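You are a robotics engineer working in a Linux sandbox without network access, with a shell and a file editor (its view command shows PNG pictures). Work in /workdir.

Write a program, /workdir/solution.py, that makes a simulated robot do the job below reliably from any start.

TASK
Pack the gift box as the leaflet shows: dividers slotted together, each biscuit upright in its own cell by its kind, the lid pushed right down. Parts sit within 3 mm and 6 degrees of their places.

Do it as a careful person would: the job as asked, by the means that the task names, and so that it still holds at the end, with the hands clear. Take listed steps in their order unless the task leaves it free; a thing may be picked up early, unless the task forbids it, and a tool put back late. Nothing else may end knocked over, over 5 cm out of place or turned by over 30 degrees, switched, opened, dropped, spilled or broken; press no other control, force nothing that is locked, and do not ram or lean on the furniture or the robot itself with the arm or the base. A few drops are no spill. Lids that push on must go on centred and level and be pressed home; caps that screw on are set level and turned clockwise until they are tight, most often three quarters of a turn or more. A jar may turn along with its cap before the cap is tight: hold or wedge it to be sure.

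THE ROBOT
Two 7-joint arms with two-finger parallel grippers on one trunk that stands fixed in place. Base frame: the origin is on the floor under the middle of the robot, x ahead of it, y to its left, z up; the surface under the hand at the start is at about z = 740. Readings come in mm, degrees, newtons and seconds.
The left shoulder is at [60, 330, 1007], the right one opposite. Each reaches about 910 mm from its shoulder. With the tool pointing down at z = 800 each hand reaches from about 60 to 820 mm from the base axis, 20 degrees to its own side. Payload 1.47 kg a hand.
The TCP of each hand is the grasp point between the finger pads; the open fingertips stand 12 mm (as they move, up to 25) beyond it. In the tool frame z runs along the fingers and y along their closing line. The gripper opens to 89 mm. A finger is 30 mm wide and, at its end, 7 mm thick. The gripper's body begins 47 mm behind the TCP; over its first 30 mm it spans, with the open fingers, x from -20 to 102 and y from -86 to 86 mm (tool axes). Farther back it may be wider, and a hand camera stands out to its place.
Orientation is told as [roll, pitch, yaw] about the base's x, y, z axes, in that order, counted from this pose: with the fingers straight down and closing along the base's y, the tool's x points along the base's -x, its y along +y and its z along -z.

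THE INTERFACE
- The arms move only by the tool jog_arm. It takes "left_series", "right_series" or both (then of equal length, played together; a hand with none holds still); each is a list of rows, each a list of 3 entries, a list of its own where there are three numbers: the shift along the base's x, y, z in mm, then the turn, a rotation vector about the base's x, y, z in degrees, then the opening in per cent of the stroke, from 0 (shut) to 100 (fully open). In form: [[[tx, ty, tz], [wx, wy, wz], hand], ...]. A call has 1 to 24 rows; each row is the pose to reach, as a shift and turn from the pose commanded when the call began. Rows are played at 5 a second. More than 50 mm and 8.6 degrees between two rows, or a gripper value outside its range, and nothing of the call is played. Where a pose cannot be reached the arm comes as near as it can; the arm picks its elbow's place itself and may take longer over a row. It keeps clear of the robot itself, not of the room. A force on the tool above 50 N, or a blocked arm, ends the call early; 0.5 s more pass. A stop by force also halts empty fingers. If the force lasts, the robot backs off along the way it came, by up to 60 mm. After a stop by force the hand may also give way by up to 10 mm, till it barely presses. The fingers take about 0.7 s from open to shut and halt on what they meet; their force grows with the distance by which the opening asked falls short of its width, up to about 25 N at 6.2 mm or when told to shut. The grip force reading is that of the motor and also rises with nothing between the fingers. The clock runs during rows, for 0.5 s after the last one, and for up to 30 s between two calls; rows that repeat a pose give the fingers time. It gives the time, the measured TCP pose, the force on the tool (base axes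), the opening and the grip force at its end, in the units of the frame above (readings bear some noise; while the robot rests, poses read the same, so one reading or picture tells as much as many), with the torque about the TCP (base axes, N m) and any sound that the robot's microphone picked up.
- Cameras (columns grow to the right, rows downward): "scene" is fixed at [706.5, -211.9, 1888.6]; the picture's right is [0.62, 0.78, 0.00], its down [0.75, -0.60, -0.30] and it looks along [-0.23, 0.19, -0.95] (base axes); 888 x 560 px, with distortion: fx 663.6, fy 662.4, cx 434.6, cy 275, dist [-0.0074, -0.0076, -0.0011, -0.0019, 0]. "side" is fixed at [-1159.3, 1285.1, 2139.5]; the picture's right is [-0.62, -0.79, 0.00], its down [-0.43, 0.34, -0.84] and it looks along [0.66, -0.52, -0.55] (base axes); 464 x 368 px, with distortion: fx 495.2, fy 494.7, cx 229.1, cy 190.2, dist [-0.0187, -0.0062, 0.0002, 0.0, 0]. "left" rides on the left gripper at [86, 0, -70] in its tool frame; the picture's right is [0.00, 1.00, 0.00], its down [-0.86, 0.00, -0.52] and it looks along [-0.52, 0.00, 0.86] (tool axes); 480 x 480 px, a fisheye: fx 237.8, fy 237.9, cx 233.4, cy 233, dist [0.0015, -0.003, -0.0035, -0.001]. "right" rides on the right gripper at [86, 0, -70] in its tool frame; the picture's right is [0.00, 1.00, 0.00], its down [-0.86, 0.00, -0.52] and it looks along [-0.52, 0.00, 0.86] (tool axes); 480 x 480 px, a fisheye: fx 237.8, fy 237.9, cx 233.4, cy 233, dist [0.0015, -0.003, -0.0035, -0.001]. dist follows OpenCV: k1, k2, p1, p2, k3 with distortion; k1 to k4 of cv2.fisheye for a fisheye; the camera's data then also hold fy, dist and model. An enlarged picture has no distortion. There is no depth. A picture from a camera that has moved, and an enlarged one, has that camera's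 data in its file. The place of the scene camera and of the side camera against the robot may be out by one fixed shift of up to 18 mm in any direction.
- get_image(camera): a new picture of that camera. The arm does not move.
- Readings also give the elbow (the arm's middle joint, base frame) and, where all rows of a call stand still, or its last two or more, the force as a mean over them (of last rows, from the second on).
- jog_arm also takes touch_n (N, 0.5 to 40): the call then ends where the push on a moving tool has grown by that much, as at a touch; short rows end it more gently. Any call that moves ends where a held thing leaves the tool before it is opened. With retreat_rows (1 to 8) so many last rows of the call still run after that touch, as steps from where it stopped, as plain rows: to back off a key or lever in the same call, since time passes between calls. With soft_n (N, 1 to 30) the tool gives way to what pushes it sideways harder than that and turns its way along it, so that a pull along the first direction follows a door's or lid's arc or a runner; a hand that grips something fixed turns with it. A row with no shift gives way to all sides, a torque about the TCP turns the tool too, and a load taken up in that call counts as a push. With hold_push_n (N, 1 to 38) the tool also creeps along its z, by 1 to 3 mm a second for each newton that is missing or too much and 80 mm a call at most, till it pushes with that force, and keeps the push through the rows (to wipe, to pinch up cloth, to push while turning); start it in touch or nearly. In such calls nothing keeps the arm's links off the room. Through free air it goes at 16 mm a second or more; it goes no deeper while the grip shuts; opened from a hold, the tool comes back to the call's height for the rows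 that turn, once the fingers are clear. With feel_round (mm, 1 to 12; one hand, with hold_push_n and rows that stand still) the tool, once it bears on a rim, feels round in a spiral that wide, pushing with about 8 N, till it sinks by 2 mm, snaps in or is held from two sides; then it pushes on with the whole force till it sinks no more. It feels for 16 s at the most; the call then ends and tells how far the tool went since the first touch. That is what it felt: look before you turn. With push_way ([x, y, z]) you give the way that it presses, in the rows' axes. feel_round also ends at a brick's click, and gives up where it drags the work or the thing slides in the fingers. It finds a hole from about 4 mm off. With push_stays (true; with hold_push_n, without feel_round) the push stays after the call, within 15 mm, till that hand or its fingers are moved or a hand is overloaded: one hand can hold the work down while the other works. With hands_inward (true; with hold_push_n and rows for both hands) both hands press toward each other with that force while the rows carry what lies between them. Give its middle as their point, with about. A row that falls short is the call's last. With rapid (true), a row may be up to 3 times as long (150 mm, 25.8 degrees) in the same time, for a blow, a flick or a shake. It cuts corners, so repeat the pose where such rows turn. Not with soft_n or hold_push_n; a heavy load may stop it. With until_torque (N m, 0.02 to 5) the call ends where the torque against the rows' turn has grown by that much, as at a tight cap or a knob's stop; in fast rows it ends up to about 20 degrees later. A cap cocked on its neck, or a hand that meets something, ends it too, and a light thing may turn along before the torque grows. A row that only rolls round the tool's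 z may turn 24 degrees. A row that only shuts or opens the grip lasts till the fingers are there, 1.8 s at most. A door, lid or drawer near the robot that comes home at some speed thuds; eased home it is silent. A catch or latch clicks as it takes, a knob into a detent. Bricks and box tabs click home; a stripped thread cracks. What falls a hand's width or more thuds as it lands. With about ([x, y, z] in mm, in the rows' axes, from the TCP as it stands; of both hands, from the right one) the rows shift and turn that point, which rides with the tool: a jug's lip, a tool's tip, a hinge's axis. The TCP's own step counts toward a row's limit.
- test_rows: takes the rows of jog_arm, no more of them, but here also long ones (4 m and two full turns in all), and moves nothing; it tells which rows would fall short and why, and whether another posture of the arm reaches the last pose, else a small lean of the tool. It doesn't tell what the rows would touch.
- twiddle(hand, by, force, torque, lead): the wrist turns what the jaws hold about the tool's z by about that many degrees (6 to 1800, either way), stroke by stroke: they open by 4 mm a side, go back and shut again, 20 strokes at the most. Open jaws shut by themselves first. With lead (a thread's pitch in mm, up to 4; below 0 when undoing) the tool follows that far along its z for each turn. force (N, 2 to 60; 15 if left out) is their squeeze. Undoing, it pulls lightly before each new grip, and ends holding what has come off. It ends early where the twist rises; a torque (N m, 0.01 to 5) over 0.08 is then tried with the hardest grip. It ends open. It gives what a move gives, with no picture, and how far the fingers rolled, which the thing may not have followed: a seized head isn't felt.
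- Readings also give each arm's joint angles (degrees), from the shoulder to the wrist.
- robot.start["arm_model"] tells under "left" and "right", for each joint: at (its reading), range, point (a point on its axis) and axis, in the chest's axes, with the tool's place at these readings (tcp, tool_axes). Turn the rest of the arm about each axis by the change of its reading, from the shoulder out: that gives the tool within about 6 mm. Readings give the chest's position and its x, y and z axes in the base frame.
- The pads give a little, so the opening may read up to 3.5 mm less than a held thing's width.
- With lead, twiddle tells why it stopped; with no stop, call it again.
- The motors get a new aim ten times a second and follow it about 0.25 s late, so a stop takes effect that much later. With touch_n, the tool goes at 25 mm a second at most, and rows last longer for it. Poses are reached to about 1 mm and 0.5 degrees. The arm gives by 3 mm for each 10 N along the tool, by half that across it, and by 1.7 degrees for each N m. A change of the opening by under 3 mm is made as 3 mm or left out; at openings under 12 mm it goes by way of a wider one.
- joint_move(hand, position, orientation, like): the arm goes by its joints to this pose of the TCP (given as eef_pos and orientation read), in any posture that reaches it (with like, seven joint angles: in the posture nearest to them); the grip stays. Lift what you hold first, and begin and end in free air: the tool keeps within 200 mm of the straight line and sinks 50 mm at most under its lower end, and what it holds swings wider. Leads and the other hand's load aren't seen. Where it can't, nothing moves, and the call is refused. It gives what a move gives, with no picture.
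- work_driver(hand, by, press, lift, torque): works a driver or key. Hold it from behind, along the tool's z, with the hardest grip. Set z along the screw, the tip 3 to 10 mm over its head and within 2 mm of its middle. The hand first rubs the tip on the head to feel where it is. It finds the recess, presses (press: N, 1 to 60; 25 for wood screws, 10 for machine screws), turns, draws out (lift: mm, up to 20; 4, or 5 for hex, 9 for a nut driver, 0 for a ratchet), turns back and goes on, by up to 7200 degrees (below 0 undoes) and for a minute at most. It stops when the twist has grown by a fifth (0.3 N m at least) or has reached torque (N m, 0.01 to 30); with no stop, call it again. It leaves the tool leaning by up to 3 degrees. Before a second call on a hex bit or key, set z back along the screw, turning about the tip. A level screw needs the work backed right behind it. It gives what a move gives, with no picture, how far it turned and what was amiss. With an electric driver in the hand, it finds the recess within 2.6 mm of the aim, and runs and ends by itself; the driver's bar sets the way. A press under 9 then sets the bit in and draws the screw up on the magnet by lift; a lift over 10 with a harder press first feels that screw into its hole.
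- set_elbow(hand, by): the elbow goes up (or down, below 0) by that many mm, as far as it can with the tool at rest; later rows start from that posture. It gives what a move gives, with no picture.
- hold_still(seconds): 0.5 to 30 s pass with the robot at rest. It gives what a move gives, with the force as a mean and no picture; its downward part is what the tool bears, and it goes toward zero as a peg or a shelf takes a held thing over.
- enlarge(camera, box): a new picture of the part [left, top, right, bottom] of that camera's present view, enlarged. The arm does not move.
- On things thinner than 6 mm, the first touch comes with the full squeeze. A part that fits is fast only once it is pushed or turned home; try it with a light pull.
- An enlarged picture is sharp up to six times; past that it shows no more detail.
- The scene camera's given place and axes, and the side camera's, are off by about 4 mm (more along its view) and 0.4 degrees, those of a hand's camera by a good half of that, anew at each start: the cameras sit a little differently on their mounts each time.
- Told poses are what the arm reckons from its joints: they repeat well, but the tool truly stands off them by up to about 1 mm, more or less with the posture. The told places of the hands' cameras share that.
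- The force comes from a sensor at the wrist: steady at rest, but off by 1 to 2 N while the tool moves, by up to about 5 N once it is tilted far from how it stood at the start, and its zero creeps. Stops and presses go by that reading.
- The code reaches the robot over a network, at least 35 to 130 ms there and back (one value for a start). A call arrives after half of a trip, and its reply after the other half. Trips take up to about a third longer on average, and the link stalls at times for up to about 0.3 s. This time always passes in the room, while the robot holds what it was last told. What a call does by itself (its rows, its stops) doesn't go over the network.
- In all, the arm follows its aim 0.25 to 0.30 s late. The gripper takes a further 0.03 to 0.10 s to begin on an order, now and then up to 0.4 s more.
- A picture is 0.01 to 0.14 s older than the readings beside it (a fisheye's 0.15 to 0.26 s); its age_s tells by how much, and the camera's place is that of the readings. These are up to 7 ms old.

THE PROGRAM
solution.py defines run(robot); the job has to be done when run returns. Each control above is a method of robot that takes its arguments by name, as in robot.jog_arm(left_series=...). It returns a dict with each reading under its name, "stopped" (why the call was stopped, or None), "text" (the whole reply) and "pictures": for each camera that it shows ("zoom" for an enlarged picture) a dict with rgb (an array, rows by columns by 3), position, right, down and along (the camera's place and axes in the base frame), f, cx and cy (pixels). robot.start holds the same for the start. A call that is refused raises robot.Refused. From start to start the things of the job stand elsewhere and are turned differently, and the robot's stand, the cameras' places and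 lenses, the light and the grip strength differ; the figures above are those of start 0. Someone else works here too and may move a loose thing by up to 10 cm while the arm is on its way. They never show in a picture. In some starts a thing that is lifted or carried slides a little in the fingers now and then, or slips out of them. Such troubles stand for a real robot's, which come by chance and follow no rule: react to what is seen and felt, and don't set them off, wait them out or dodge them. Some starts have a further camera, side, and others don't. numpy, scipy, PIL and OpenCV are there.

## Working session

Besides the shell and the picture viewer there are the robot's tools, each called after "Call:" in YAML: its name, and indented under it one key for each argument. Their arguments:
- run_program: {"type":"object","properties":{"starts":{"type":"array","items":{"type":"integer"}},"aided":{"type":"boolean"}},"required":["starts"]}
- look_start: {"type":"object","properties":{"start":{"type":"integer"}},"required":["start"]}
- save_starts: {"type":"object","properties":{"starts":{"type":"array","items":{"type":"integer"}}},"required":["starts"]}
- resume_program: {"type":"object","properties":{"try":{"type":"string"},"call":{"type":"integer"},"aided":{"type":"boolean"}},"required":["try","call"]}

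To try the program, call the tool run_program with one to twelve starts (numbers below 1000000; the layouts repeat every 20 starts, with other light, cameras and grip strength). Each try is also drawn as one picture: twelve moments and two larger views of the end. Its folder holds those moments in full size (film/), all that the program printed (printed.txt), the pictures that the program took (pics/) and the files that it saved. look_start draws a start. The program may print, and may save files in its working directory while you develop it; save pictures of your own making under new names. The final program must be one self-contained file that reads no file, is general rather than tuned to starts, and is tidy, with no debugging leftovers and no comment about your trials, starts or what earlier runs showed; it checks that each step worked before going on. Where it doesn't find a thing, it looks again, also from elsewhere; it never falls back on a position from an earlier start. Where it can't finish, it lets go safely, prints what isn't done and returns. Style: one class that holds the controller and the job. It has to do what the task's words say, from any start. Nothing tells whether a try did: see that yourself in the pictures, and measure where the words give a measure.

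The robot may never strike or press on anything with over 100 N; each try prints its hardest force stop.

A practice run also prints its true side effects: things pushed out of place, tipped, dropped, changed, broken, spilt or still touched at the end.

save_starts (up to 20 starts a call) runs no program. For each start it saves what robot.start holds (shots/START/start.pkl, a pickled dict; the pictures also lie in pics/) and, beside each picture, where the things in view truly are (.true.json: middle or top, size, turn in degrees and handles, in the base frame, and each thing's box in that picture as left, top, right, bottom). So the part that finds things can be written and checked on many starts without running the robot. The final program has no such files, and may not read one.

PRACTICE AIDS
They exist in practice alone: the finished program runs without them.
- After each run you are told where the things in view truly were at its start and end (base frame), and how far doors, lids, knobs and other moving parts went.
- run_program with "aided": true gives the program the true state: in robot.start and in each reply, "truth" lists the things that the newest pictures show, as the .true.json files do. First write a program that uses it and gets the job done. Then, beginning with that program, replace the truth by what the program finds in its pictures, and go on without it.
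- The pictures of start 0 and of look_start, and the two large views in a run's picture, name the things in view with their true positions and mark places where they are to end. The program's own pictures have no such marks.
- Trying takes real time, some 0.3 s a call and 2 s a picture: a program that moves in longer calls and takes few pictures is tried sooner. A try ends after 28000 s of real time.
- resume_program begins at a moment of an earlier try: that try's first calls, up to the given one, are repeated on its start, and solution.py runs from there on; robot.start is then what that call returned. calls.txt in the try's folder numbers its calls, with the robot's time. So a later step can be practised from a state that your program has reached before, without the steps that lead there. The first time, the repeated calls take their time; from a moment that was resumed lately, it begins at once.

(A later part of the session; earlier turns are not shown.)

```bash
cd /workdir; sed -n 1,372p src/g_packer.py
```

```text
# ---------------------------------------------------------------- the job

CARRY = 842.0  # the TCP's height at which a held part clears all that lies about
HIGH = 1060.0  # the TCP's height for looking round, above the leaflet
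SEATED = FLOOR + BISCUIT_HALF_HEIGHT  # the height of a packed biscuit's middle
MEETING = (400, 0, 980)  # where a part goes from one hand to the other
STATIONS = {'left': [(470, 240, 90), (620, 330, 60), (340, 380, 110), (500, 60, 90), (680, 160, 60)],
            'right': [(420, -270, -90), (540, -330, -90), (480, 20, -90), (330, -380, -110), (330, -120, -60)]}

# Grips: the tool's pose in the frame of the part that it holds.
DIVIDER_GRIP = pose((0, 0, 17), TOOL_DOWN)
EDGES_GRIP = twist(about_x=90) @ pose((0, 0, 16), TOOL_DOWN)
LID_GRIP = pose((0, 0, 51), TOOL_DOWN)
BISCUIT_GRIP = pose((0, 0, 21), TOOL_DOWN)
CUP_GRIP = twist(about_x=180) @ pose((0, 0, 21), TOOL_DOWN)
FLANK_GRIP = twist(about_y=-90) @ pose((0, 0, 17), TOOL_DOWN)


class Packer:
    """Drives the two arms through the job."""

    def __init__(self, robot):
        self.robot = robot
        self.now = robot.start
        self.opening = {hand: STROKE for hand in SIDE}
        self.mount = {hand: np.eye(4) for hand in SIDE}
        self.source = None  # the tool's pose when it took up the present part
        self.box = None
        self.lid = None  # where the loose lid was last seen
        self.leaflet = np.zeros((0, 3))
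        self.slots = []  # the dividers that are in, in the box's frame
        self.vacated = []  # the places from which biscuits were taken
        self.misses = []  # the places where a part could not be measured or taken
        self.empty = [(kind, cell) for kind, cells in CELLS.items() for cell in cells]
        self.to_do = ['dividers', 'biscuits', 'lid']

    def pack(self):
        try:
            self.get_ready()
            for step in (self.pack_dividers, self.pack_biscuits, self.pack_lid):
                step()
                self.to_do.pop(0)
        except Exception as trouble:
            print(f'Not done: {", ".join(self.to_do)} ({trouble}).')
        for hand in SIDE:
            with suppress(self.robot.Refused):
                self.put_back(hand)
                self.park(hand)

    # ------------------------------------------------------------ moving

    def tool(self, hand):
        turn = Rotation.from_euler('xyz', self.now[hand + '_orientation'], degrees=True)
        return pose(self.now[hand + '_eef_pos'], turn.as_matrix() @ TOOL_DOWN)

    def width(self, hand):
        return self.now[hand + '_grip_width']

    def holds(self, hand, force=2):
        return self.width(hand) > self.opening[hand] + 1.2 and self.now[hand + '_gripper_force'] > force

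    def play(self, hand, poses, **options):
        """Runs the tool through these poses; False if it was stopped or fell short.

        A biscuit that comes loose may still hang between the fingers, so they close on it again."""
        start, loaded = self.tool(hand), self.holds(hand)
        for first in range(0, len(poses), 24):
            batch = poses[first:first + 24]
            rows = [[(goal[:3, 3] - start[:3, 3]).tolist(), turn_between(start, goal).tolist(),
                     100 * self.opening[hand] / STROKE] for goal in batch]
            self.now = self.robot.jog_arm(**{hand + '_series': rows}, **options)
            start = batch[-1]
            if loaded and not self.holds(hand):
                self.pinch(hand, self.opening[hand] - 3)
                return False
            if self.now['stopped'] or not near(self.tool(hand), start, 6, 3):
                return False
        return True

    def way(self, hand, goal, step=45):
        return sweep(hand, self.tool(hand), goal, self.now[hand + '_joint angles'][6], step)

    def move(self, hand, goal, step=45, **options):
        return self.play(hand, self.way(hand, goal, step) + [goal], **options)

    def feel(self, hand, goal, force=4):
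        """Moves slowly; False if it touched something on the way."""
        return self.move(hand, goal, 4, touch_n=force)

    def close_in(self, hand, goal):
        """Goes to a grip along the tool's axis, feeling the last of the way and all of it below the box's rim."""
        slow = np.clip(RIM + 4 + fingertip(self.opening[hand]) - goal[2, 3], 22, 45)
        return self.move(hand, goal @ twist(z=-slow)) and self.feel(hand, goal)

    def light_push(self, hand):
        """What the force sensor will read when the hand, now in free air, bears lightly on something."""
        return max(3.3 + self.now[hand + '_force'][2], 1)

    def grip(self, hand, opening):
        self.opening[hand] = min(opening, STROKE)
        self.play(hand, [self.tool(hand)])

    def pinch(self, hand, first=44):
        """Closes on a biscuit by small steps from this opening on, till it is held with 5 to 17 N."""
        for opening in np.arange(first, 25, -3):
            self.grip(hand, opening)
            if self.holds(hand, 5):
                return True
        return False

    def clamp(self, hand, least, most):
        """Shuts the fingers on a firm thing; if its width isn't between these, they open again."""
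        opening = self.opening[hand]
        self.grip(hand, 0)
        if self.holds(hand) and least < self.width(hand) < most:
            return True
        self.grip(hand, opening)
        return False

    def rise(self, hand, height=CARRY):
        below = height - self.tool(hand)[2, 3]
        return below < 3 or self.move(hand, raised(self.tool(hand), below), 25)

    def travel(self, hand, goal):
        """Goes to a pose over the things on the table and round the leaflet. False if it can't, or its load fell."""
        if self.gap(goal) < -10:
            return False
        loaded, other = self.holds(hand), self.tool(OTHER[hand])
        if other[1, 3] * SIDE[hand] > -330 or other[2, 3] < 980:
            self.park(OTHER[hand])
        for _ in range(3):
            arrived = (self.rise(hand, min(CARRY, goal[2, 3]))
                       and all(self.move(hand, stop) for stop in self.stops(hand, goal)))
            if loaded and not self.holds(hand):
                return False
            if arrived:
                return True
            self.rise(hand, 930)
            self.lift_elbow(hand, self.tool(hand))
        return False

    def gap(self, tool):
        return clearance(tool, 60, self.leaflet)

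    def stops(self, hand, goal):
        """The poses to go by so that the hand keeps off the leaflet, with a divider or the lid by a wider margin."""
        margin = 90 if self.holds(hand) and self.opening[hand] == 0 else 25
        gaps = [self.gap(stop) for stop in [self.tool(hand)] + self.way(hand, goal, 25)]
        if min(gaps) >= min(margin, gaps[0] - 1, gaps[-1] - 1):
            return [goal]
        return self.way_out(self.tool(hand)) + self.way_out(goal)[::-1] + [goal]

    def way_out(self, tool):
        """The stops on a way from this pose, first aside if need be, to the free room before the leaflet."""
        def room(aside):
            shifts = np.vstack([np.linspace(Y * aside / 4, Y * aside, 4), np.linspace(Y * aside, Y * aside + back, 15)])
            return sum(min(self.gap(level(*shift) @ tool), 25) for shift in shifts) - abs(aside) / 4

        back = X * min(self.leaflet[:, 0].min() - 110 - tool[0, 3], 0)
        aside = Y * max((0, 30, -30, 60, -60), key=room) if back.any() else 0 * Y
        return [level(*shift) @ tool for shift in (aside, aside + back) if shift.any()]

    def park(self, hand):
        self.rise(hand)
        for stop in self.stops(hand, downward(360, 400 * SIDE[hand], 1020, 90 * SIDE[hand])):
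            self.move(hand, stop)

    def lift_elbow(self, hand, goal):
        """Goes to a pose by the joints, into the posture with the elbow up. False if it can't."""
        like = [-SIDE[hand] * azimuth(hand, goal[:3, 3]), -10, 0, 125, 0, 70, wrist_angle(hand, goal)]
        turn = Rotation.from_matrix(goal[:3, :3] @ TOOL_DOWN).as_euler('xyz', degrees=True)
        try:
            self.now = self.robot.joint_move(hand=hand, position=goal[:3, 3].tolist(), orientation=turn.tolist(),
                                             like=[float(angle) for angle in like])
        except self.robot.Refused:
            return False
        return True

    def effort(self, hand, tool):
        """What it costs the arm to take a pose: near its limits a lot, else the turn of its wrist."""
        wrist = wrist_angle(hand, tool)
        return (10 * max(abs(wrist) - 155, 0) + abs(wrist - self.now[hand + '_joint angles'][6]) / 60
                + overreach(hand, raised(tool, max(CARRY - tool[2, 3], 0))) + cramp(hand, tool) / 3)

    def awkwardness(self, hand, tool, opening, obstacles=()):
        """What speaks against a pose: the arm's effort, and how near the hand comes to things."""
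        return (self.effort(hand, tool) - min(clearance(tool, opening, np.vstack([self.leaflet, *obstacles])), 14)
                - min(self.gap(tool), 40) / 5)

    def easiest(self, hand, poses, opening, obstacles=()):
        return min(poses, key=lambda tool: self.awkwardness(hand, tool, opening, obstacles))

    def either_way(self, hand, frame, grip):
        """A part's frame, or that turned by half a turn, whichever the hand can better hold it in."""
        return self.easiest(hand, [frame @ level(0, 0, 0, turn) @ grip for turn in (0, 180)], 30) @ inverse(grip)

    def lift(self, hand, part, height=CARRY):
        """Lifts a gripped part; returns its frame in the tool's, or None if it stayed behind or fell."""
        self.source = self.tool(hand)
        held = inverse(self.source) @ part
        held[1, 3] = 0
        return held if self.rise(hand, height) and self.holds(hand) else None

    def put_back(self, hand, goal=None):
        """Sets down what the hand holds at this pose or else where it came from, or as near there as it gets."""
        if self.holds(hand):
            self.travel(hand, raised(self.source if goal is None else goal, 50))
        if self.holds(hand):
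            self.feel(hand, raised(self.tool(hand), TABLE - self.tool(hand)[2, 3]))
            self.grip(hand, self.width(hand) + 12)
            self.rise(hand)

    def meet(self, giver, held, grips, opening):
        """Holds a part out, and brings the other hand before it for one of these grips; returns that grip."""
        taker, side = OTHER[giver], SIDE[giver]
        lean = angle_between(UP, (held @ grips[0])[:3, 2]) / 2
        wanted = twist(about_x=side * lean)[:3, :3] @ -UP
        offers = [level(*MEETING) @ twist(about_x=-side * lean) @ downward(0, 0, 0, yaw) @ level(*-held[:3, 3])
                  for yaw in (0, 90, 180, 270)]

        def cost(choice):
            offer, grip = choice
            take = offer @ held @ grip
            return (10 * angle_between(take[:3, 2], wanted) + abs(wrist_angle(giver, offer)) + abs(wrist_angle(taker, take))
                    + 3 * abs(grip[0, 3]) - 40 * min(clearance(take, opening, hand_points(offer, self.width(giver))), 15))

        offer, grip = min(product(offers, grips), key=cost)
        self.opening[taker] = opening
        stops = [downward(*offer[:3, 3], tool_yaw(tool)) for tool in (self.tool(giver), offer)]
        if not (all(self.travel(giver, stop) for stop in stops) and self.move(giver, offer)):
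            return None
        before = offer @ held @ grip @ twist(z=-45)
        ready = self.move(taker, before @ twist(z=-90)) and self.move(taker, before)
        return grip if ready and self.holds(giver) else None

    def pass_over(self, giver, part, gripped):
        """Ends a meeting: the giver lets go if the other hand has the part. Returns its frame in that tool's."""
        taker = OTHER[giver]
        held = inverse(self.tool(taker)) @ part
        held[1, 3] = 0
        leaver = giver if gripped else taker
        self.grip(leaver, self.width(leaver) + 16)
        self.move(leaver, self.tool(leaver) @ twist(z=-120), 25)
        self.park(leaver)
        return held if self.holds(taker) else None

    # ------------------------------------------------------------ looking

    def look(self, hand):
        picture = self.robot.get_image(camera=hand)['pictures'][hand]
        return make_view(picture, self.tool(hand), self.width(hand), self.mount[hand])

    def look_from(self, hand, goal):
        """A view from this pose, or from as near it as the arm's reach and the leaflet allow."""
        for _ in range(40):
            outward = unit((goal[:3, 3] - SHOULDER[hand]) * (1, 1, 0)) * 10
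            if cramp(hand, goal):
                goal = level(*outward) @ goal
            elif overreach(hand, goal) or self.gap(goal) < 20:
                goal = level(*-outward) @ goal
        self.travel(hand, goal)
        return self.look(hand)

    def look_down(self, hand, x, y, yaw):
        """A view from high above a place. The elbow wanders as the arm works; here it is put up again."""
        goal = downward(x, y, HIGH, yaw) @ twist(-CAMERA_OFFSET)
        view = self.look_from(hand, goal)
        if abs(self.now[hand + '_joint angles'][2]) > 20:
            self.lift_elbow(hand, view.tool)
        return view

    def find(self, name, first, seek):
        """Looks over the table till seek gives a part; the longer it takes, the more doubtful a one will do.

        Returns the hand to take it with, and the part."""
        found = []
        stations = [(hand, station) for hand in (first, OTHER[first]) for station in STATIONS[hand]]
        for count, (hand, station) in enumerate(stations):
            for part in seek(self.look_down(hand, *station)):
                part.doubt += self.missed(part.place)
                found.append(part)
            if any(part.doubt < 0.4 + 0.4 * count for part in found):
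                break
        if not found:
            raise RuntimeError(f'{name} is not to be seen')
        best = min(found, key=lambda part: part.doubt)
        return first if best.place[1] * SIDE[first] > -120 else OTHER[first], best

    def missed(self, place):
        return sum(apart(place, miss) < 18 for miss in self.misses)

    def lies_free(self, view, place):
        """Whether a place is on this job's part of the table, and neither in the box nor on the leaflet."""
        return (place[0] > 170 and place[1] > self.box[1, 3] - 450 and not within(self.box, BOX, place)
                and not covers(self.leaflet, view.eye, place))

    def look_across(self, hand, tool, aside):
        """Views from so far to either side of a pose in free air, and from the pose itself."""
        views = []
        for y in (aside, -aside, 0):
            self.move(hand, tool @ twist(y=y))
            views.append(self.look(hand))
        return views

    def look_over(self, hand, place, height):
        """A view from nearly straight above a place in the box."""
        poses = [downward(*place[:2], height, heading(self.box) + turn) @ twist(-55) for turn in (0, 90, 180, 270)]
        return self.look_from(hand, self.easiest(hand, poses, 50))

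    def get_ready(self):
        for hand in ('right', 'left'):
            for x, y, z, yaw in ((400, 350, 1020, 90), (450, 330, 1060, 60), (400, 400, 1060, 130)):
                if self.lift_elbow(hand, downward(x, y * SIDE[hand], z, yaw * SIDE[hand])):
                    break
        views = [self.look_down('left', 500, 230, 90), self.look_down('right', 500, 40, -90)]
        self.find_box('right', views[-1])
        leaflet = seek_leaflet(views, self.box)
        if leaflet is None:
            leaflet = seek_leaflet([self.look_down(hand, 600, 60 * side, 90 * side) for hand, side in SIDE.items()], self.box)
        if leaflet is not None:
            self.leaflet = leaflet
        for hand in ('left', 'right'):
            self.calibrate(hand)

    def find_box(self, hand, view=None, load=None):
        """Finds the box in this view or else from other places; load is the frame of a lid in the hand."""
        places = [(480, 40), (480, 170 * SIDE[hand]), (480, -130 * SIDE[hand]), (350, 40), (600, 40)]
        for view in chain([view] if view else [], (self.look_down(hand, *place, 90 * SIDE[hand]) for place in places)):
            if load is not None:
                hide_lid(view, view.tool @ load)
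            box = seek_frame(view, lid=False)
            if box is not None:
                turn = heading(box) if self.box is None else heading(self.box) + wrap(heading(box) - heading(self.box), 180)
                self.box = level(box[0, 3], box[1, 3], TABLE, turn)
                return
        raise RuntimeError('the box is not to be seen')

    def see_box(self, hand, view):
        """Measures the box anew. False if it has been moved, and had to be found again."""
        box = fit_shape([view], BOX_SHAPE, self.box, (10, 10, 0, 0, 0, 5))
        if box is None:
            self.find_box(hand, view)
            return False
        stayed = apart(box[:3, 3], self.box[:3, 3]) < 5
        self.box = view.box = box
        return stayed

    def view_box(self, hand, spot=(0, 0), height=930):
        """A view from above a spot of the box, with the box measured in it."""
        for _ in range(4):
            view = self.look_over(hand, apply(self.box, (*spot, 0)), height)
            if self.see_box(hand, view):
                return view
        raise RuntimeError('the box cannot be measured')

    def calibrate(self, hand):
        """Measures how the camera sits on the hand, by spinning it over the box at two heights."""
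        for _ in range(4):
            x, y = self.box[:2, 3]
            views = [self.look_from(hand, downward(x, y, height, azimuth(hand, (x, y)) + 180 + SIDE[hand] * wrist))
                     for wrist, height in ((-135, 960), (-45, 865), (45, 960), (135, 865))]
            mount, box, share = fit_mount(views, self.box)
            if share > 0.6:
                self.mount[hand], self.box = mount, box
                return
            self.find_box(hand)
        raise RuntimeError(f'the {hand} camera cannot be measured')

    # ------------------------------------------------------------ dividers
```

```bash
cd /workdir; sed -n 372,840p src/g_packer.py
```

```text
    def pack_dividers(self):
        for length, x, y, turn in DIVIDERS:
            slot = level(x, y, FLOOR - TABLE + DIVIDER_HEIGHT / 2, turn)
            for attempt in range(14):
                stray = self.stray_divider('right', length) if attempt else None
                hand, strip = ('right', stray) if stray else self.find_divider(length)
                hand, held = self.fetch_divider(hand, length, strip)
                if held is not None and self.insert_divider(hand, length, held, slot):
                    break
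                self.misses.append(strip.place)
                for arm in SIDE:
                    self.put_back(arm)
            else:
                raise RuntimeError('a divider does not go in')
            self.slots.append(slot)
            self.misses.clear()
        self.straighten_dividers('right')

    def find_divider(self, length):
        """A loose divider of this length; standing ones come first, which leaves room round a fallen one."""
        def seek(view):
            lid = seek_frame(view, True, TRAY)
            self.lid = self.lid if lid is None else lid
            for strip in seek_dividers(view, length):
                ribbon = self.lid is not None and lies_along(strip.frame, self.lid @ level(0, 0, 0, 90), 14)
                strip.doubt = 1.5 * ramp(strip.score, 0.9, 0.55) + 0.5 * strip.breadth ** 2 + 2 * ribbon
                if self.lies_free(view, strip.place):
                    yield strip

        return self.find('a divider', 'right', seek)

    def stray_divider(self, hand, length):
        """A divider that has fallen into the box or onto it, or None."""
        self.opening[hand] = 20
        for strip in seek_dividers(self.view_box(hand), length, RIM - 10):
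            over = within(self.box, BOX, apply(strip.frame, np.outer((-0.5, 0, 0.5), X * length))).any()
            packed = strip.breadth < 0.7 and any(lies_along(strip.frame, self.box @ slot, 14) for slot in self.slots)
            if over and not packed and strip.score > 0.7 and self.missed(strip.place) < 4:
                return strip
        return None

    def fetch_divider(self, hand, length, strip):
        """Takes a divider by its top edge. Returns the hand that has it, and its frame in that tool's or None."""
        self.opening[hand] = 20
        rough = self.either_way(hand, strip.frame, DIVIDER_GRIP)
        views = [self.look_from(hand, rough @ DIVIDER_GRIP @ twist(-60, aside, -85)) for aside in (75, -75, 0)]
        frame = size_up_divider(views, length, rough)
        if frame is None:
            return hand, None
        if angle_between(frame[:3, 2], UP) < 25:
            return hand, self.take_divider(hand, views, frame, self.missed(strip.place))
        held = self.scoop_divider(hand, views, length, frame, self.missed(strip.place))
        if held is not None and held[2, 2] < -0.5:
            hand, held = OTHER[hand], self.turn_divider(hand, length, held, EDGES_GRIP, DIVIDER_HEIGHT)
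        if held is not None:
            hand, held = OTHER[hand], self.turn_divider(hand, length, held, DIVIDER_GRIP, DIVIDER_THICKNESS)
        return hand, held

    def reach_divider(self, hand, views, grips, width, skip):
        """Goes to the best of these grips that the fingers get down to; skip passes over so many. False if to none."""
        opening, walls = self.opening[hand], [rim_points(self.box, BOX, (10, 25, BOX[2]))]
        costs = [4 * rank + self.awkwardness(hand, grip, opening, walls) + 250 * crowding(views, grip, width, opening)
                 for rank, grip in enumerate(grips)]
        for index in np.roll(np.argsort(costs), -skip):
            if not self.travel(hand, grips[index] @ twist(z=-45)):
                continue
            push = self.light_push(hand)
            if self.close_in(hand, grips[index]):
                return True
            if width > 8 and near(self.tool(hand), grips[index], 7, 3):
                return self.play(hand, [self.tool(hand)] * 3, hold_push_n=push)
            if width <= 8 and near(self.tool(hand), grips[index], 10.5, 3):
                return self.move(hand, self.tool(hand) @ twist(z=-0.7))
        return False

    def take_divider(self, hand, views, frame, misses):
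        """Takes a standing divider by its faces, if possible in the middle; after misses with a narrower opening."""
        self.opening[hand] = max(13 - 3 * misses, 7)
        grips = [self.either_way(hand, frame @ level(x, 0, 0), DIVIDER_GRIP) @ DIVIDER_GRIP for x in (0, 52, -52)]
        if not (self.reach_divider(hand, views, grips, DIVIDER_THICKNESS, misses // 2) and self.clamp(hand, 1, 3.7)):
            return None
        return self.lift(hand, pose(frame[:3, 3], self.tool(hand)[:3, :3] @ TOOL_DOWN))

    def scoop_divider(self, hand, views, length, frame, skip):
        """Takes a fallen divider by its edges, off its middle. One that leans may stand up between the fingers."""
        across = unit(np.cross(UP, frame[:3, 0]))
        bed = pose(frame[:3, 3], np.column_stack([frame[:3, 0], across, np.cross(frame[:3, 0], across)]))
        _, wide, low = np.abs(bed[:3, :3].T @ frame[:3, :3]) @ (0, DIVIDER_THICKNESS, DIVIDER_HEIGHT)
        self.opening[hand] = wide + 8
        grip = downward(0, 0, fingertip(wide + 8) - low / 2 - 3, 0)
        spots = [side * x for x in (length / 2 - 22, 32, length / 2 - 6) for side in (1, -1)] + [0]
        grips = [self.either_way(hand, bed @ level(x, 0, 0), grip) @ grip for x in spots]
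        if not (self.reach_divider(hand, views, grips, wide, skip) and self.clamp(hand, 1, 27)):
            return None
        if self.width(hand) < 3.7 and abs(frame[2, 2]) > 0.2:
            frame = bed @ twist(0, 0, (DIVIDER_HEIGHT - low) / 2, 0 if frame[2, 2] > 0 else 180)
        elif self.width(hand) < 15:
            self.grip(hand, self.width(hand) + 8)
            return None
        return self.lift(hand, frame)

    def turn_divider(self, giver, length, held, grip, width):
        """The other hand takes over a divider with this grip, of this width; returns its frame in that tool's, or None."""
        taker = OTHER[giver]
        grips = [level(x, 0, 0) @ grip @ twist(about_z=turn) for x in (0, 52, -52) for turn in (0, 180)]
        grip = self.meet(giver, held, grips, width + 17)
        part, gripped = self.tool(giver) @ held, False
        if grip is not None:
            views = self.look_across(taker, part @ grip @ twist(-40, 0, -85), 55)
            seen = settle_divider(views, length, fit_divider(views, length, part)[0])
            if seen is not None and near(seen, part, 20, 40):
                part = seen
                gripped = (self.move(taker, part @ grip @ twist(z=-45)) and self.close_in(taker, part @ grip)
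                           and self.clamp(taker, 0.6 * width, width + 1.5))
        return self.pass_over(giver, part, gripped)

    def insert_divider(self, hand, length, held, slot):
        """Puts a held divider into its slot in the box and makes sure that it is there. False if it isn't."""
        for _ in range(4):
            goal = self.either_way(hand, self.box @ slot, inverse(held))
            turned = inverse(self.box) @ goal
            if not self.travel(hand, raised(goal, BOX[2] + 16) @ inverse(held)):
                break
            view = self.look(hand)
            if not self.see_box(hand, view):
                continue
            frame = fit_shape([view], plate(length), view.tool @ held, (3, 0.5, 0, 0, 0, 0.3))
            if frame is not None:
                held = inverse(view.tool) @ frame
            if self.holds(hand) and self.lower_divider(hand, length, held, self.box @ turned):
                self.grip(hand, 16)
                return self.check_divider(hand, length, turned)
            if not self.holds(hand):
                break
        return False

    def lower_divider(self, hand, length, held, goal):
        """Dips one end under the rim first, sets it near the wall and then brings the rest down level."""
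        rim, dip, foot = RIM - FLOOR, np.degrees(12 / length), level(0, 0, -DIVIDER_HEIGHT / 2)
        stages = [(-2, rim + 14, dip), (-2, rim + 10, dip), (-2, rim + 6, dip), (-2, rim + 2.5, dip), (0.5, rim + 2, dip),
                  (0.5, rim - 1, dip * 2 / 3), (0.5, rim - 4, dip / 3), (0.5, rim - 7, 0)]
        stages += [(0, height, 0) for height in np.arange(rim - 11, -7, -3.5)]
        self.play(hand, [goal @ foot @ twist(x, 0, z, 0, pitch) @ inverse(held @ foot) for x, z, pitch in stages], touch_n=5)
        if not self.holds(hand) or (self.tool(hand) @ held @ foot)[2, 3] > FLOOR + 9:
            return False
        self.feel(hand, raised(self.tool(hand), -3), 5)
        return True

    def check_divider(self, hand, length, slot):
        """Makes sure by oblique views that a divider is down in its slot, and presses it down if it isn't."""
        over = raised(self.box @ slot @ DIVIDER_GRIP, 65)
        for aside in (80, -80, 60, -60):
            view = self.look_from(hand, over @ twist(-30, aside))
            self.see_box(hand, view)
            goal = self.box @ slot
            frame = fit_shape([view], plate(length), goal, (0, 2, 0, 0, 0, 1), (5, 3))
            ends = np.outer((-0.5, 0.5), X * length)
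            if frame is not None and np.abs(apply(inverse(goal) @ frame, ends)[:, 1]).max() < 2.5:
                return True
            if aside == -80:
                self.grip(hand, 0)
                for x in (0, length / 2 - 25, 25 - length / 2):
                    top = goal @ downward(x, 0, DIVIDER_HEIGHT / 2 + fingertip(0), 0)
                    if self.travel(hand, raised(top, 45)):
                        self.feel(hand, raised(top, -4), 8)
        return False

    def straighten_dividers(self, hand):
        """Measures how the short dividers lean in their slots, and sets each that does upright between the fingers."""
        self.opening[hand] = 16
        for limit in (2.5, 3, 3.5, 4, 4.5, 5):
            views = [self.view_box(hand, (x, 0), 850) for x in (125, -125)]
            align(views[0], self.box)
            frames = [fit_shape(views, plate(SHORT), self.box @ slot, (0, 2, 0, 10, 0, 1), (4, 3, 2)) for slot in self.slots[2:]]
            leaning = [inverse(self.box) @ level(*frame[:3, 3], heading(frame)) for frame in frames
                       if frame is not None and angle_between(frame[:3, 2], UP) > limit]
            if not leaning:
                return
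            for slot in leaning:
                grip = inverse(self.box) @ self.either_way(hand, self.box @ slot, DIVIDER_GRIP) @ DIVIDER_GRIP
                if self.see_box(hand, self.look_from(hand, raised(self.box @ grip, 58))) and self.close_in(hand, self.box @ grip):
                    self.clamp(hand, 1, 3.7)
                    self.grip(hand, 16)
        print('Not done: a divider may lean in its slots.')

    # ------------------------------------------------------------ biscuits

    def pack_biscuits(self):
        before = self.view_box('left')
        for _ in range(30):
            kind, cell = self.empty[0]
            hand, rough = self.find_biscuit(kind)
            hand, held = self.fetch_biscuit(hand, kind, rough)
            if held is None:
                self.misses.append(rough.place)
            else:
                self.place_biscuit(hand, cell, held)
            for arm in SIDE:
                self.put_back(arm)
            view = self.view_box('left')
            filled = [(kind, cell) for sort, cell in self.empty
                      if sort == kind and seated_biscuit([view], kind, self.middle(cell)) is not None]
            if filled:
                self.empty.remove(filled[0])
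                self.misses.clear()
                before = view
            else:
                self.clear_box('left', before)
            if not self.empty:
                return self.centre_biscuits('left')
        raise RuntimeError(f'{len(self.empty)} cells are still empty')

    def middle(self, cell):
        return apply(self.box, (*cell, SEATED - TABLE))

    def find_biscuit(self, kind):
        """A loose biscuit of this kind or else one that hides its kind."""
        def seek(view):
            patches = [(sort, place) for sort, place in seek_biscuits(view) if self.lies_free(view, place)]
            for sort, place in sorted(patches, key=lambda patch: (patch[0] is None, apart(patch[1], view.eye))):
                biscuit = size_up_biscuit([view], sort, place) if sort in (kind, None) else None
                if biscuit and (biscuit.sure or sort):
                    ray = (biscuit.place if biscuit.sure else place) - view.eye
                    biscuit.place = view.eye + ray * (TRAY + 14 - view.eye[2]) / ray[2]
                    ribbon = self.lid is not None and within(self.lid, LID, biscuit.place, 10)
                    biscuit.doubt = 0.6 * (sort is None) + ramp(biscuit.score, 0.55, 0.25) + (not biscuit.sure) + 6 * ribbon
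                    biscuit.others = [other for _, other in patches if apart(other, place) > 30]
                    yield biscuit
                    if biscuit.doubt < 0.3:
                        return

        return self.find(f'a {kind} biscuit', 'left', seek)

    def fetch_biscuit(self, hand, kind, rough):
        """Takes a biscuit by its top. Returns the hand that has it, and its frame in that tool's or None.

        One that stands tilted or in a tight spot is only moved to a better place."""
        biscuit = self.measure_biscuit(hand, rough)
        if biscuit is None:
            return hand, None
        grip, obstacles = biscuit.grip, self.obstacles(biscuit)
        tight = clearance(grip, 50, obstacles) < 0 or cramp(hand, grip) > 20 or abs(wrist_angle(hand, grip)) > 165
        tilted = 0.7 < biscuit.axis[2] < 0.99
        if not self.vacated and (tight or tilted) and not self.missed(rough.place):
            return hand, None
        if self.vacated and (tight or self.missed(rough.place) % 4 == 3):
            self.shift_biscuit(hand, biscuit)
            return hand, None
        held = self.take_biscuit(hand, biscuit, grip, 58 if clearance(grip, 58, obstacles) > 1 else 50)
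        if held is not None and self.vacated and tilted:
            self.set_aside(hand, biscuit)
            return hand, None
        if held is None or biscuit.axis[2] > 0.7:
            return hand, held
        return OTHER[hand], self.turn_biscuit(hand, held, kind)

    def set_aside(self, hand, biscuit):
        """Sets a held biscuit down where another was taken and there is room, turned so that it is easy to take."""
        place = max(self.vacated, key=lambda place: min([apart(place, other) for other in biscuit.others] + [70])
                    + min(place[2], TRAY + 15) - 70 * within(self.box, BOX, place, 60)) + 25 * UP
        yaws = np.array([tool_yaw(self.source), tool_yaw(biscuit.grip)])
        turn = min(range(0, 360, 30), key=lambda turn: sum(self.effort(hand, downward(*place, yaw)) for yaw in yaws + turn))
        self.put_back(hand, downward(*place, yaws[0] + turn))

    def obstacles(self, biscuit):
        """Points on what stands round a biscuit: the box's walls, the table and other biscuits."""
        table = [(*biscuit.place[:2] + way * radius, TABLE - 2) for way in AROUND[::2] for radius in (25, 50, 75)]
        packed = [self.middle(cell) for kind in CELLS for cell in CELLS[kind] if (kind, cell) not in self.empty]
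        return np.vstack([rim_points(self.box, BOX - wall, (15, 30, BOX[2])) for wall in (0, WALL)] + [table]
                         + [other + SKIN for other in biscuit.others + packed if apart(other, biscuit.place) < 130])

    def best_grip(self, hand, biscuit):
        """The tool's pose for taking a biscuit; where the arm's reach or the leaflet asks for it, the tool leans."""
        frame = standing_on(biscuit.place, biscuit.axis)
        if -0.9 < biscuit.axis[2] <= 0.7:
            flank = min((frame @ level(0, 0, 0, yaw) for yaw in range(0, 360, 2)), key=lambda frame: frame[2, 0])
            return flank @ twist(about_y=min(90 - angle_between(biscuit.axis, UP), 0)) @ FLANK_GRIP
        grip, obstacles, choices = BISCUIT_GRIP if biscuit.axis[2] > 0 else CUP_GRIP, [self.obstacles(biscuit)], []
        for lean in (0, 15, 30, 45):
            grips = [frame @ level(0, 0, 0, yaw) @ twist(about_y=way) @ grip
                     for yaw in range(0, 360, 10) for way in {lean, -lean}]
            best = self.easiest(hand, grips, 58, obstacles)
            if not overreach(hand, raised(best, 70)) and not cramp(hand, best @ twist(z=-45)) and self.gap(best) > 8:
                return best
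            choices.append(best)
        return self.easiest(hand, choices, 58, obstacles)

    def measure_biscuit(self, hand, rough):
        """Looks at a biscuit from three sides, by the box's walls from straight above; returns its pose, or None."""
        self.opening[hand] = 58
        over = raised(self.best_grip(hand, SimpleNamespace(place=rough.place, axis=UP, others=rough.others)), 50)
        if within(self.box, BOX, rough.place, 45):
            over = raised(downward(*rough.place, tool_yaw(over)), 80) @ twist(-CAMERA_OFFSET)
        views = [self.look_from(hand, over @ twist(*aside)) for aside in ((0, 90, -10), (0, -90, -10), (0, 0, 0))]
        biscuit = size_up_biscuit(views, rough.kind, rough.place)
        if not biscuit.sure:
            return None
        biscuit.others = rough.others
        biscuit.grip = self.best_grip(hand, biscuit)
        return biscuit

    def take_biscuit(self, hand, biscuit, grip, opening):
        """Takes a biscuit with this grip; returns its frame in the tool's, or None."""
        self.opening[hand] = opening
        there = self.travel(hand, grip @ twist(z=-45)) and (self.close_in(hand, grip) or near(self.tool(hand), grip, 5, 3))
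        if not (there and self.pinch(hand)):
            self.grip(hand, opening)
            return None
        across = self.tool(hand)[:3, 1]
        axis = unit(biscuit.axis - across * (across @ biscuit.axis))
        held = self.lift(hand, pose(biscuit.place, np.column_stack([np.cross(across, axis), across, axis])))
        if held is not None and biscuit.axis[2] > 0.99 and not within(self.box, BOX, biscuit.place, 20):
            self.vacated.append(biscuit.place)
        return held

    def shift_biscuit(self, hand, biscuit):
        """Takes a biscuit out of a tight spot, any way that the fingers fit, and sets it down where there is room."""
        tips = max(biscuit.place[2] - 5, FLOOR + DIVIDER_HEIGHT + 1.5 if within(self.box, BOX, biscuit.place) else 0)
        skin, obstacles = apply(standing_on(biscuit.place, biscuit.axis), SKIN), self.obstacles(biscuit)

        def cost(tool):
            inside = 24 - np.abs(apply(inverse(tool), skin[skin[:, 2] > tips - 4])[:, 1]).max(initial=0)
            outside = clearance(tool, 48, obstacles)
            return (self.effort(hand, tool) / 10 + apart(tool[:3, 3], biscuit.place) / 4 + 2 * abs(tool[:3, 1] @ biscuit.axis)
                    - min(inside, 2) / 2 - min(outside, 2.5) / 2 - 4 * min(outside + 0.5, 0))

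        grips = [downward(*biscuit.place[:2], tips + fingertip(48), heading(self.box) + yaw) @ twist(x, y)
                 for yaw in range(0, 360, 30) for x in (0, -6, 6) for y in range(-10, 11)]
        self.take_biscuit(hand, biscuit, min(grips, key=cost), 48)
        if self.holds(hand):
            self.set_aside(hand, biscuit)

    def clear_box(self, hand, before):
        """Takes out a biscuit that has fallen into the box since an earlier view of it."""
        for _ in range(6):
            view = self.look_from(hand, self.box @ inverse(before.box) @ before.tool)
            if self.see_box(hand, view):
                place = seek_change(before, view)
                biscuit = place is not None and self.measure_biscuit(hand, SimpleNamespace(kind=None, place=place, others=[]))
                if not biscuit:
                    return
                self.shift_biscuit(hand, biscuit)
        raise RuntimeError('a biscuit has fallen into the box and does not come out')

    def turn_biscuit(self, giver, held, kind):
        """The other hand takes over a biscuit by its top, if it is of this kind; returns its frame in that tool's."""
        taker = OTHER[giver]
        grip = self.meet(giver, held, [level(0, 0, 0, yaw) @ BISCUIT_GRIP for yaw in (90, 270)], 58)
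        part, gripped = self.tool(giver) @ held, False
        if grip is not None:
            part = part @ grip @ inverse(BISCUIT_GRIP)
            views = self.look_across(taker, part @ BISCUIT_GRIP @ twist(z=-60), 80)
            seen = max((fit_biscuit(views, sort, part[:3, 3], part[:3, 2], np.eye(3) * 2, 15, 14) for sort in CELLS),
                       key=lambda biscuit: biscuit.score)
            tilt = angle_between(part[:3, 2], seen.axis)
            if seen.score > 0.3 and seen.kind == kind and tilt < 55:
                part = pose(seen.place, (twist(0, 0, 0, *unit(np.cross(part[:3, 2], seen.axis)) * tilt) @ part)[:3, :3])
                gripped = (self.move(taker, part @ BISCUIT_GRIP @ twist(z=-45)) and self.close_in(taker, part @ BISCUIT_GRIP)
                           and self.pinch(taker))
        return self.pass_over(giver, part, gripped)

    def place_biscuit(self, hand, cell, held):
        """Lowers a biscuit into a cell, as far as the fingers can go, and lets it go."""
        at_end, at_side = abs(cell[0]) > 60, abs(cell[1]) > 30
        turns = (0, 90, 180, 270) if at_end == at_side else (0, 180) if at_end else (90, 270)
        tips = apply(inverse(held), [(x, 0, fingertip(self.width(hand))) for x in (15, -15)])[:, 2].min()
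        height = (RIM if at_end and at_side else FLOOR + DIVIDER_HEIGHT) + 1.5 - tips
        for _ in range(3):
            goals = [self.box @ level(*cell, height - TABLE, turn) @ inverse(held) for turn in turns]
            goal = self.easiest(hand, goals, 42, [rim_points(self.box, BOX - WALL, [BOX[2]])])
            turned = inverse(self.box) @ goal
            if not self.travel(hand, raised(goal, SEATED + 55 - height)):
                return
            view = self.look(hand)
            cv2.fillConvexPoly(view.free, cv2.convexHull(np.int32(project(view, apply(view.tool @ held, SKIN * 1.15)))), 0)
            if self.see_box(hand, view):
                goal = self.box @ turned
                if self.holds(hand) and self.move(hand, raised(goal, SEATED + 46 - height)) and self.feel(hand, goal):
                    self.grip(hand, 47)
                self.rise(hand)
                return

    def centre_biscuits(self, hand):
        """Measures the biscuits row by row, and draws each that is off to the middle of its cell."""
        self.opening[hand] = 0
        for x in (-78, -26, 26, 78):
            row = [(kind, cell) for kind in CELLS for cell in CELLS[kind] if cell[0] == x]
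            for limit in (1.3, 1.5, 1.7, 1.9, 2.1):
                views = [self.view_box(hand, (x, y), 870) for y in (35, -35)]
                align(views[0], self.box)
                places = [(seated_biscuit(views, kind, self.middle(cell)), self.middle(cell)) for kind, cell in row]
                off = [(place, middle) for place, middle in places if place is None or apart(place, middle) > limit]
                for place, middle in off:
                    self.drag_biscuit(hand, middle if place is None else place, middle)
                if not off:
                    break
            else:
                print('Not done: a biscuit may be off the middle of its cell.')

    def drag_biscuit(self, hand, place, goal):
        """Rests the shut fingertips lightly on a biscuit's top and slides it to the goal."""
        top = downward(*place[:2], SEATED + BISCUIT_HALF_HEIGHT + fingertip(0), tool_yaw(self.tool(hand)))
        if self.travel(hand, raised(top, 25)) and self.feel(hand, raised(top, 2.5), 3):
            push = self.light_push(hand)
            self.play(hand, [self.tool(hand)] * 4, hold_push_n=push)
            start = self.tool(hand)
            self.play(hand, [level(*(goal - place) * share) @ start for share in (0.25, 0.5, 0.75, 1, 1)], hold_push_n=push)
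        self.move(hand, raised(self.tool(hand), 25), 6)

    # ------------------------------------------------------------ lid

    def pack_lid(self):
        self.opening['right'] = 40
        self.view_box('right')
        for _ in range(7):
            hand, lid = self.find('the lid', 'right', self.seek_lid)
            held = self.take_lid(hand, lid.frame)
            if held is not None and self.put_lid_on(hand, held):
                return
            self.put_back(hand)
        raise RuntimeError('the lid does not go on')

    @staticmethod
    def seek_lid(view):
        for base in (TRAY, RIM - 15, RIM):
            frame = seek_frame(view, True, base)
            if frame is not None:
                return [SimpleNamespace(frame=frame, place=frame[:3, 3], doubt=0)]
        return []

    def take_lid(self, hand, rough):
        """Takes the lid by its bow; returns its frame in the tool's, or None."""
        self.opening[hand] = 40
        lid = self.measure_lid(hand, self.either_way(hand, rough, LID_GRIP))
        if lid is None or not (self.close_in(hand, lid @ LID_GRIP) and self.clamp(hand, 12, 24)):
            return None
        return self.lift(hand, lid, max(CARRY + 15, self.tool(hand)[2, 3] + 35))

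    def measure_lid(self, hand, lid):
        views = [self.look_from(hand, lid @ LID_GRIP @ twist(x, 0, z)) for x, z in ((-60, -110), (0, -45))]
        return fit_shape(views, LID_SHAPE, lid, (10, 10, 5, 2, 2, 5))

    def put_lid_on(self, hand, held):
        """Sets the lid on the box and presses it home. False if it fell, or doesn't sit afterwards."""
        for _ in range(4):
            goal = self.either_way(hand, self.box @ level(0, 0, BOX[2] + 2.5 - LID[2]), inverse(held))
            if not self.travel(hand, raised(goal, 45) @ inverse(held)):
                return False
            view = self.look(hand)
            lid = fit_shape([view], LID_SHAPE, view.tool @ held, (3, 1, 3, 0.3, 2, 1))
            if lid is not None:
                held = inverse(view.tool) @ lid
            self.move(hand, raised(goal, 28) @ inverse(held), 20)
            touched = not self.feel(hand, raised(goal, -9) @ inverse(held), 5)
            if not self.holds(hand):
                return False
            if touched and (self.tool(hand) @ held)[2, 3] < goal[2, 3] + 6:
                self.feel(hand, raised(self.tool(hand), -8), 12)
                self.grip(hand, 40)
                lid = self.measure_lid(hand, goal)
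                return lid is not None and near(lid, goal, 5, 2) and lid[2, 3] < goal[2, 3] + 2.5
            self.find_box(hand, load=held)
        return False


def run(robot):
    Packer(robot).pack()
```

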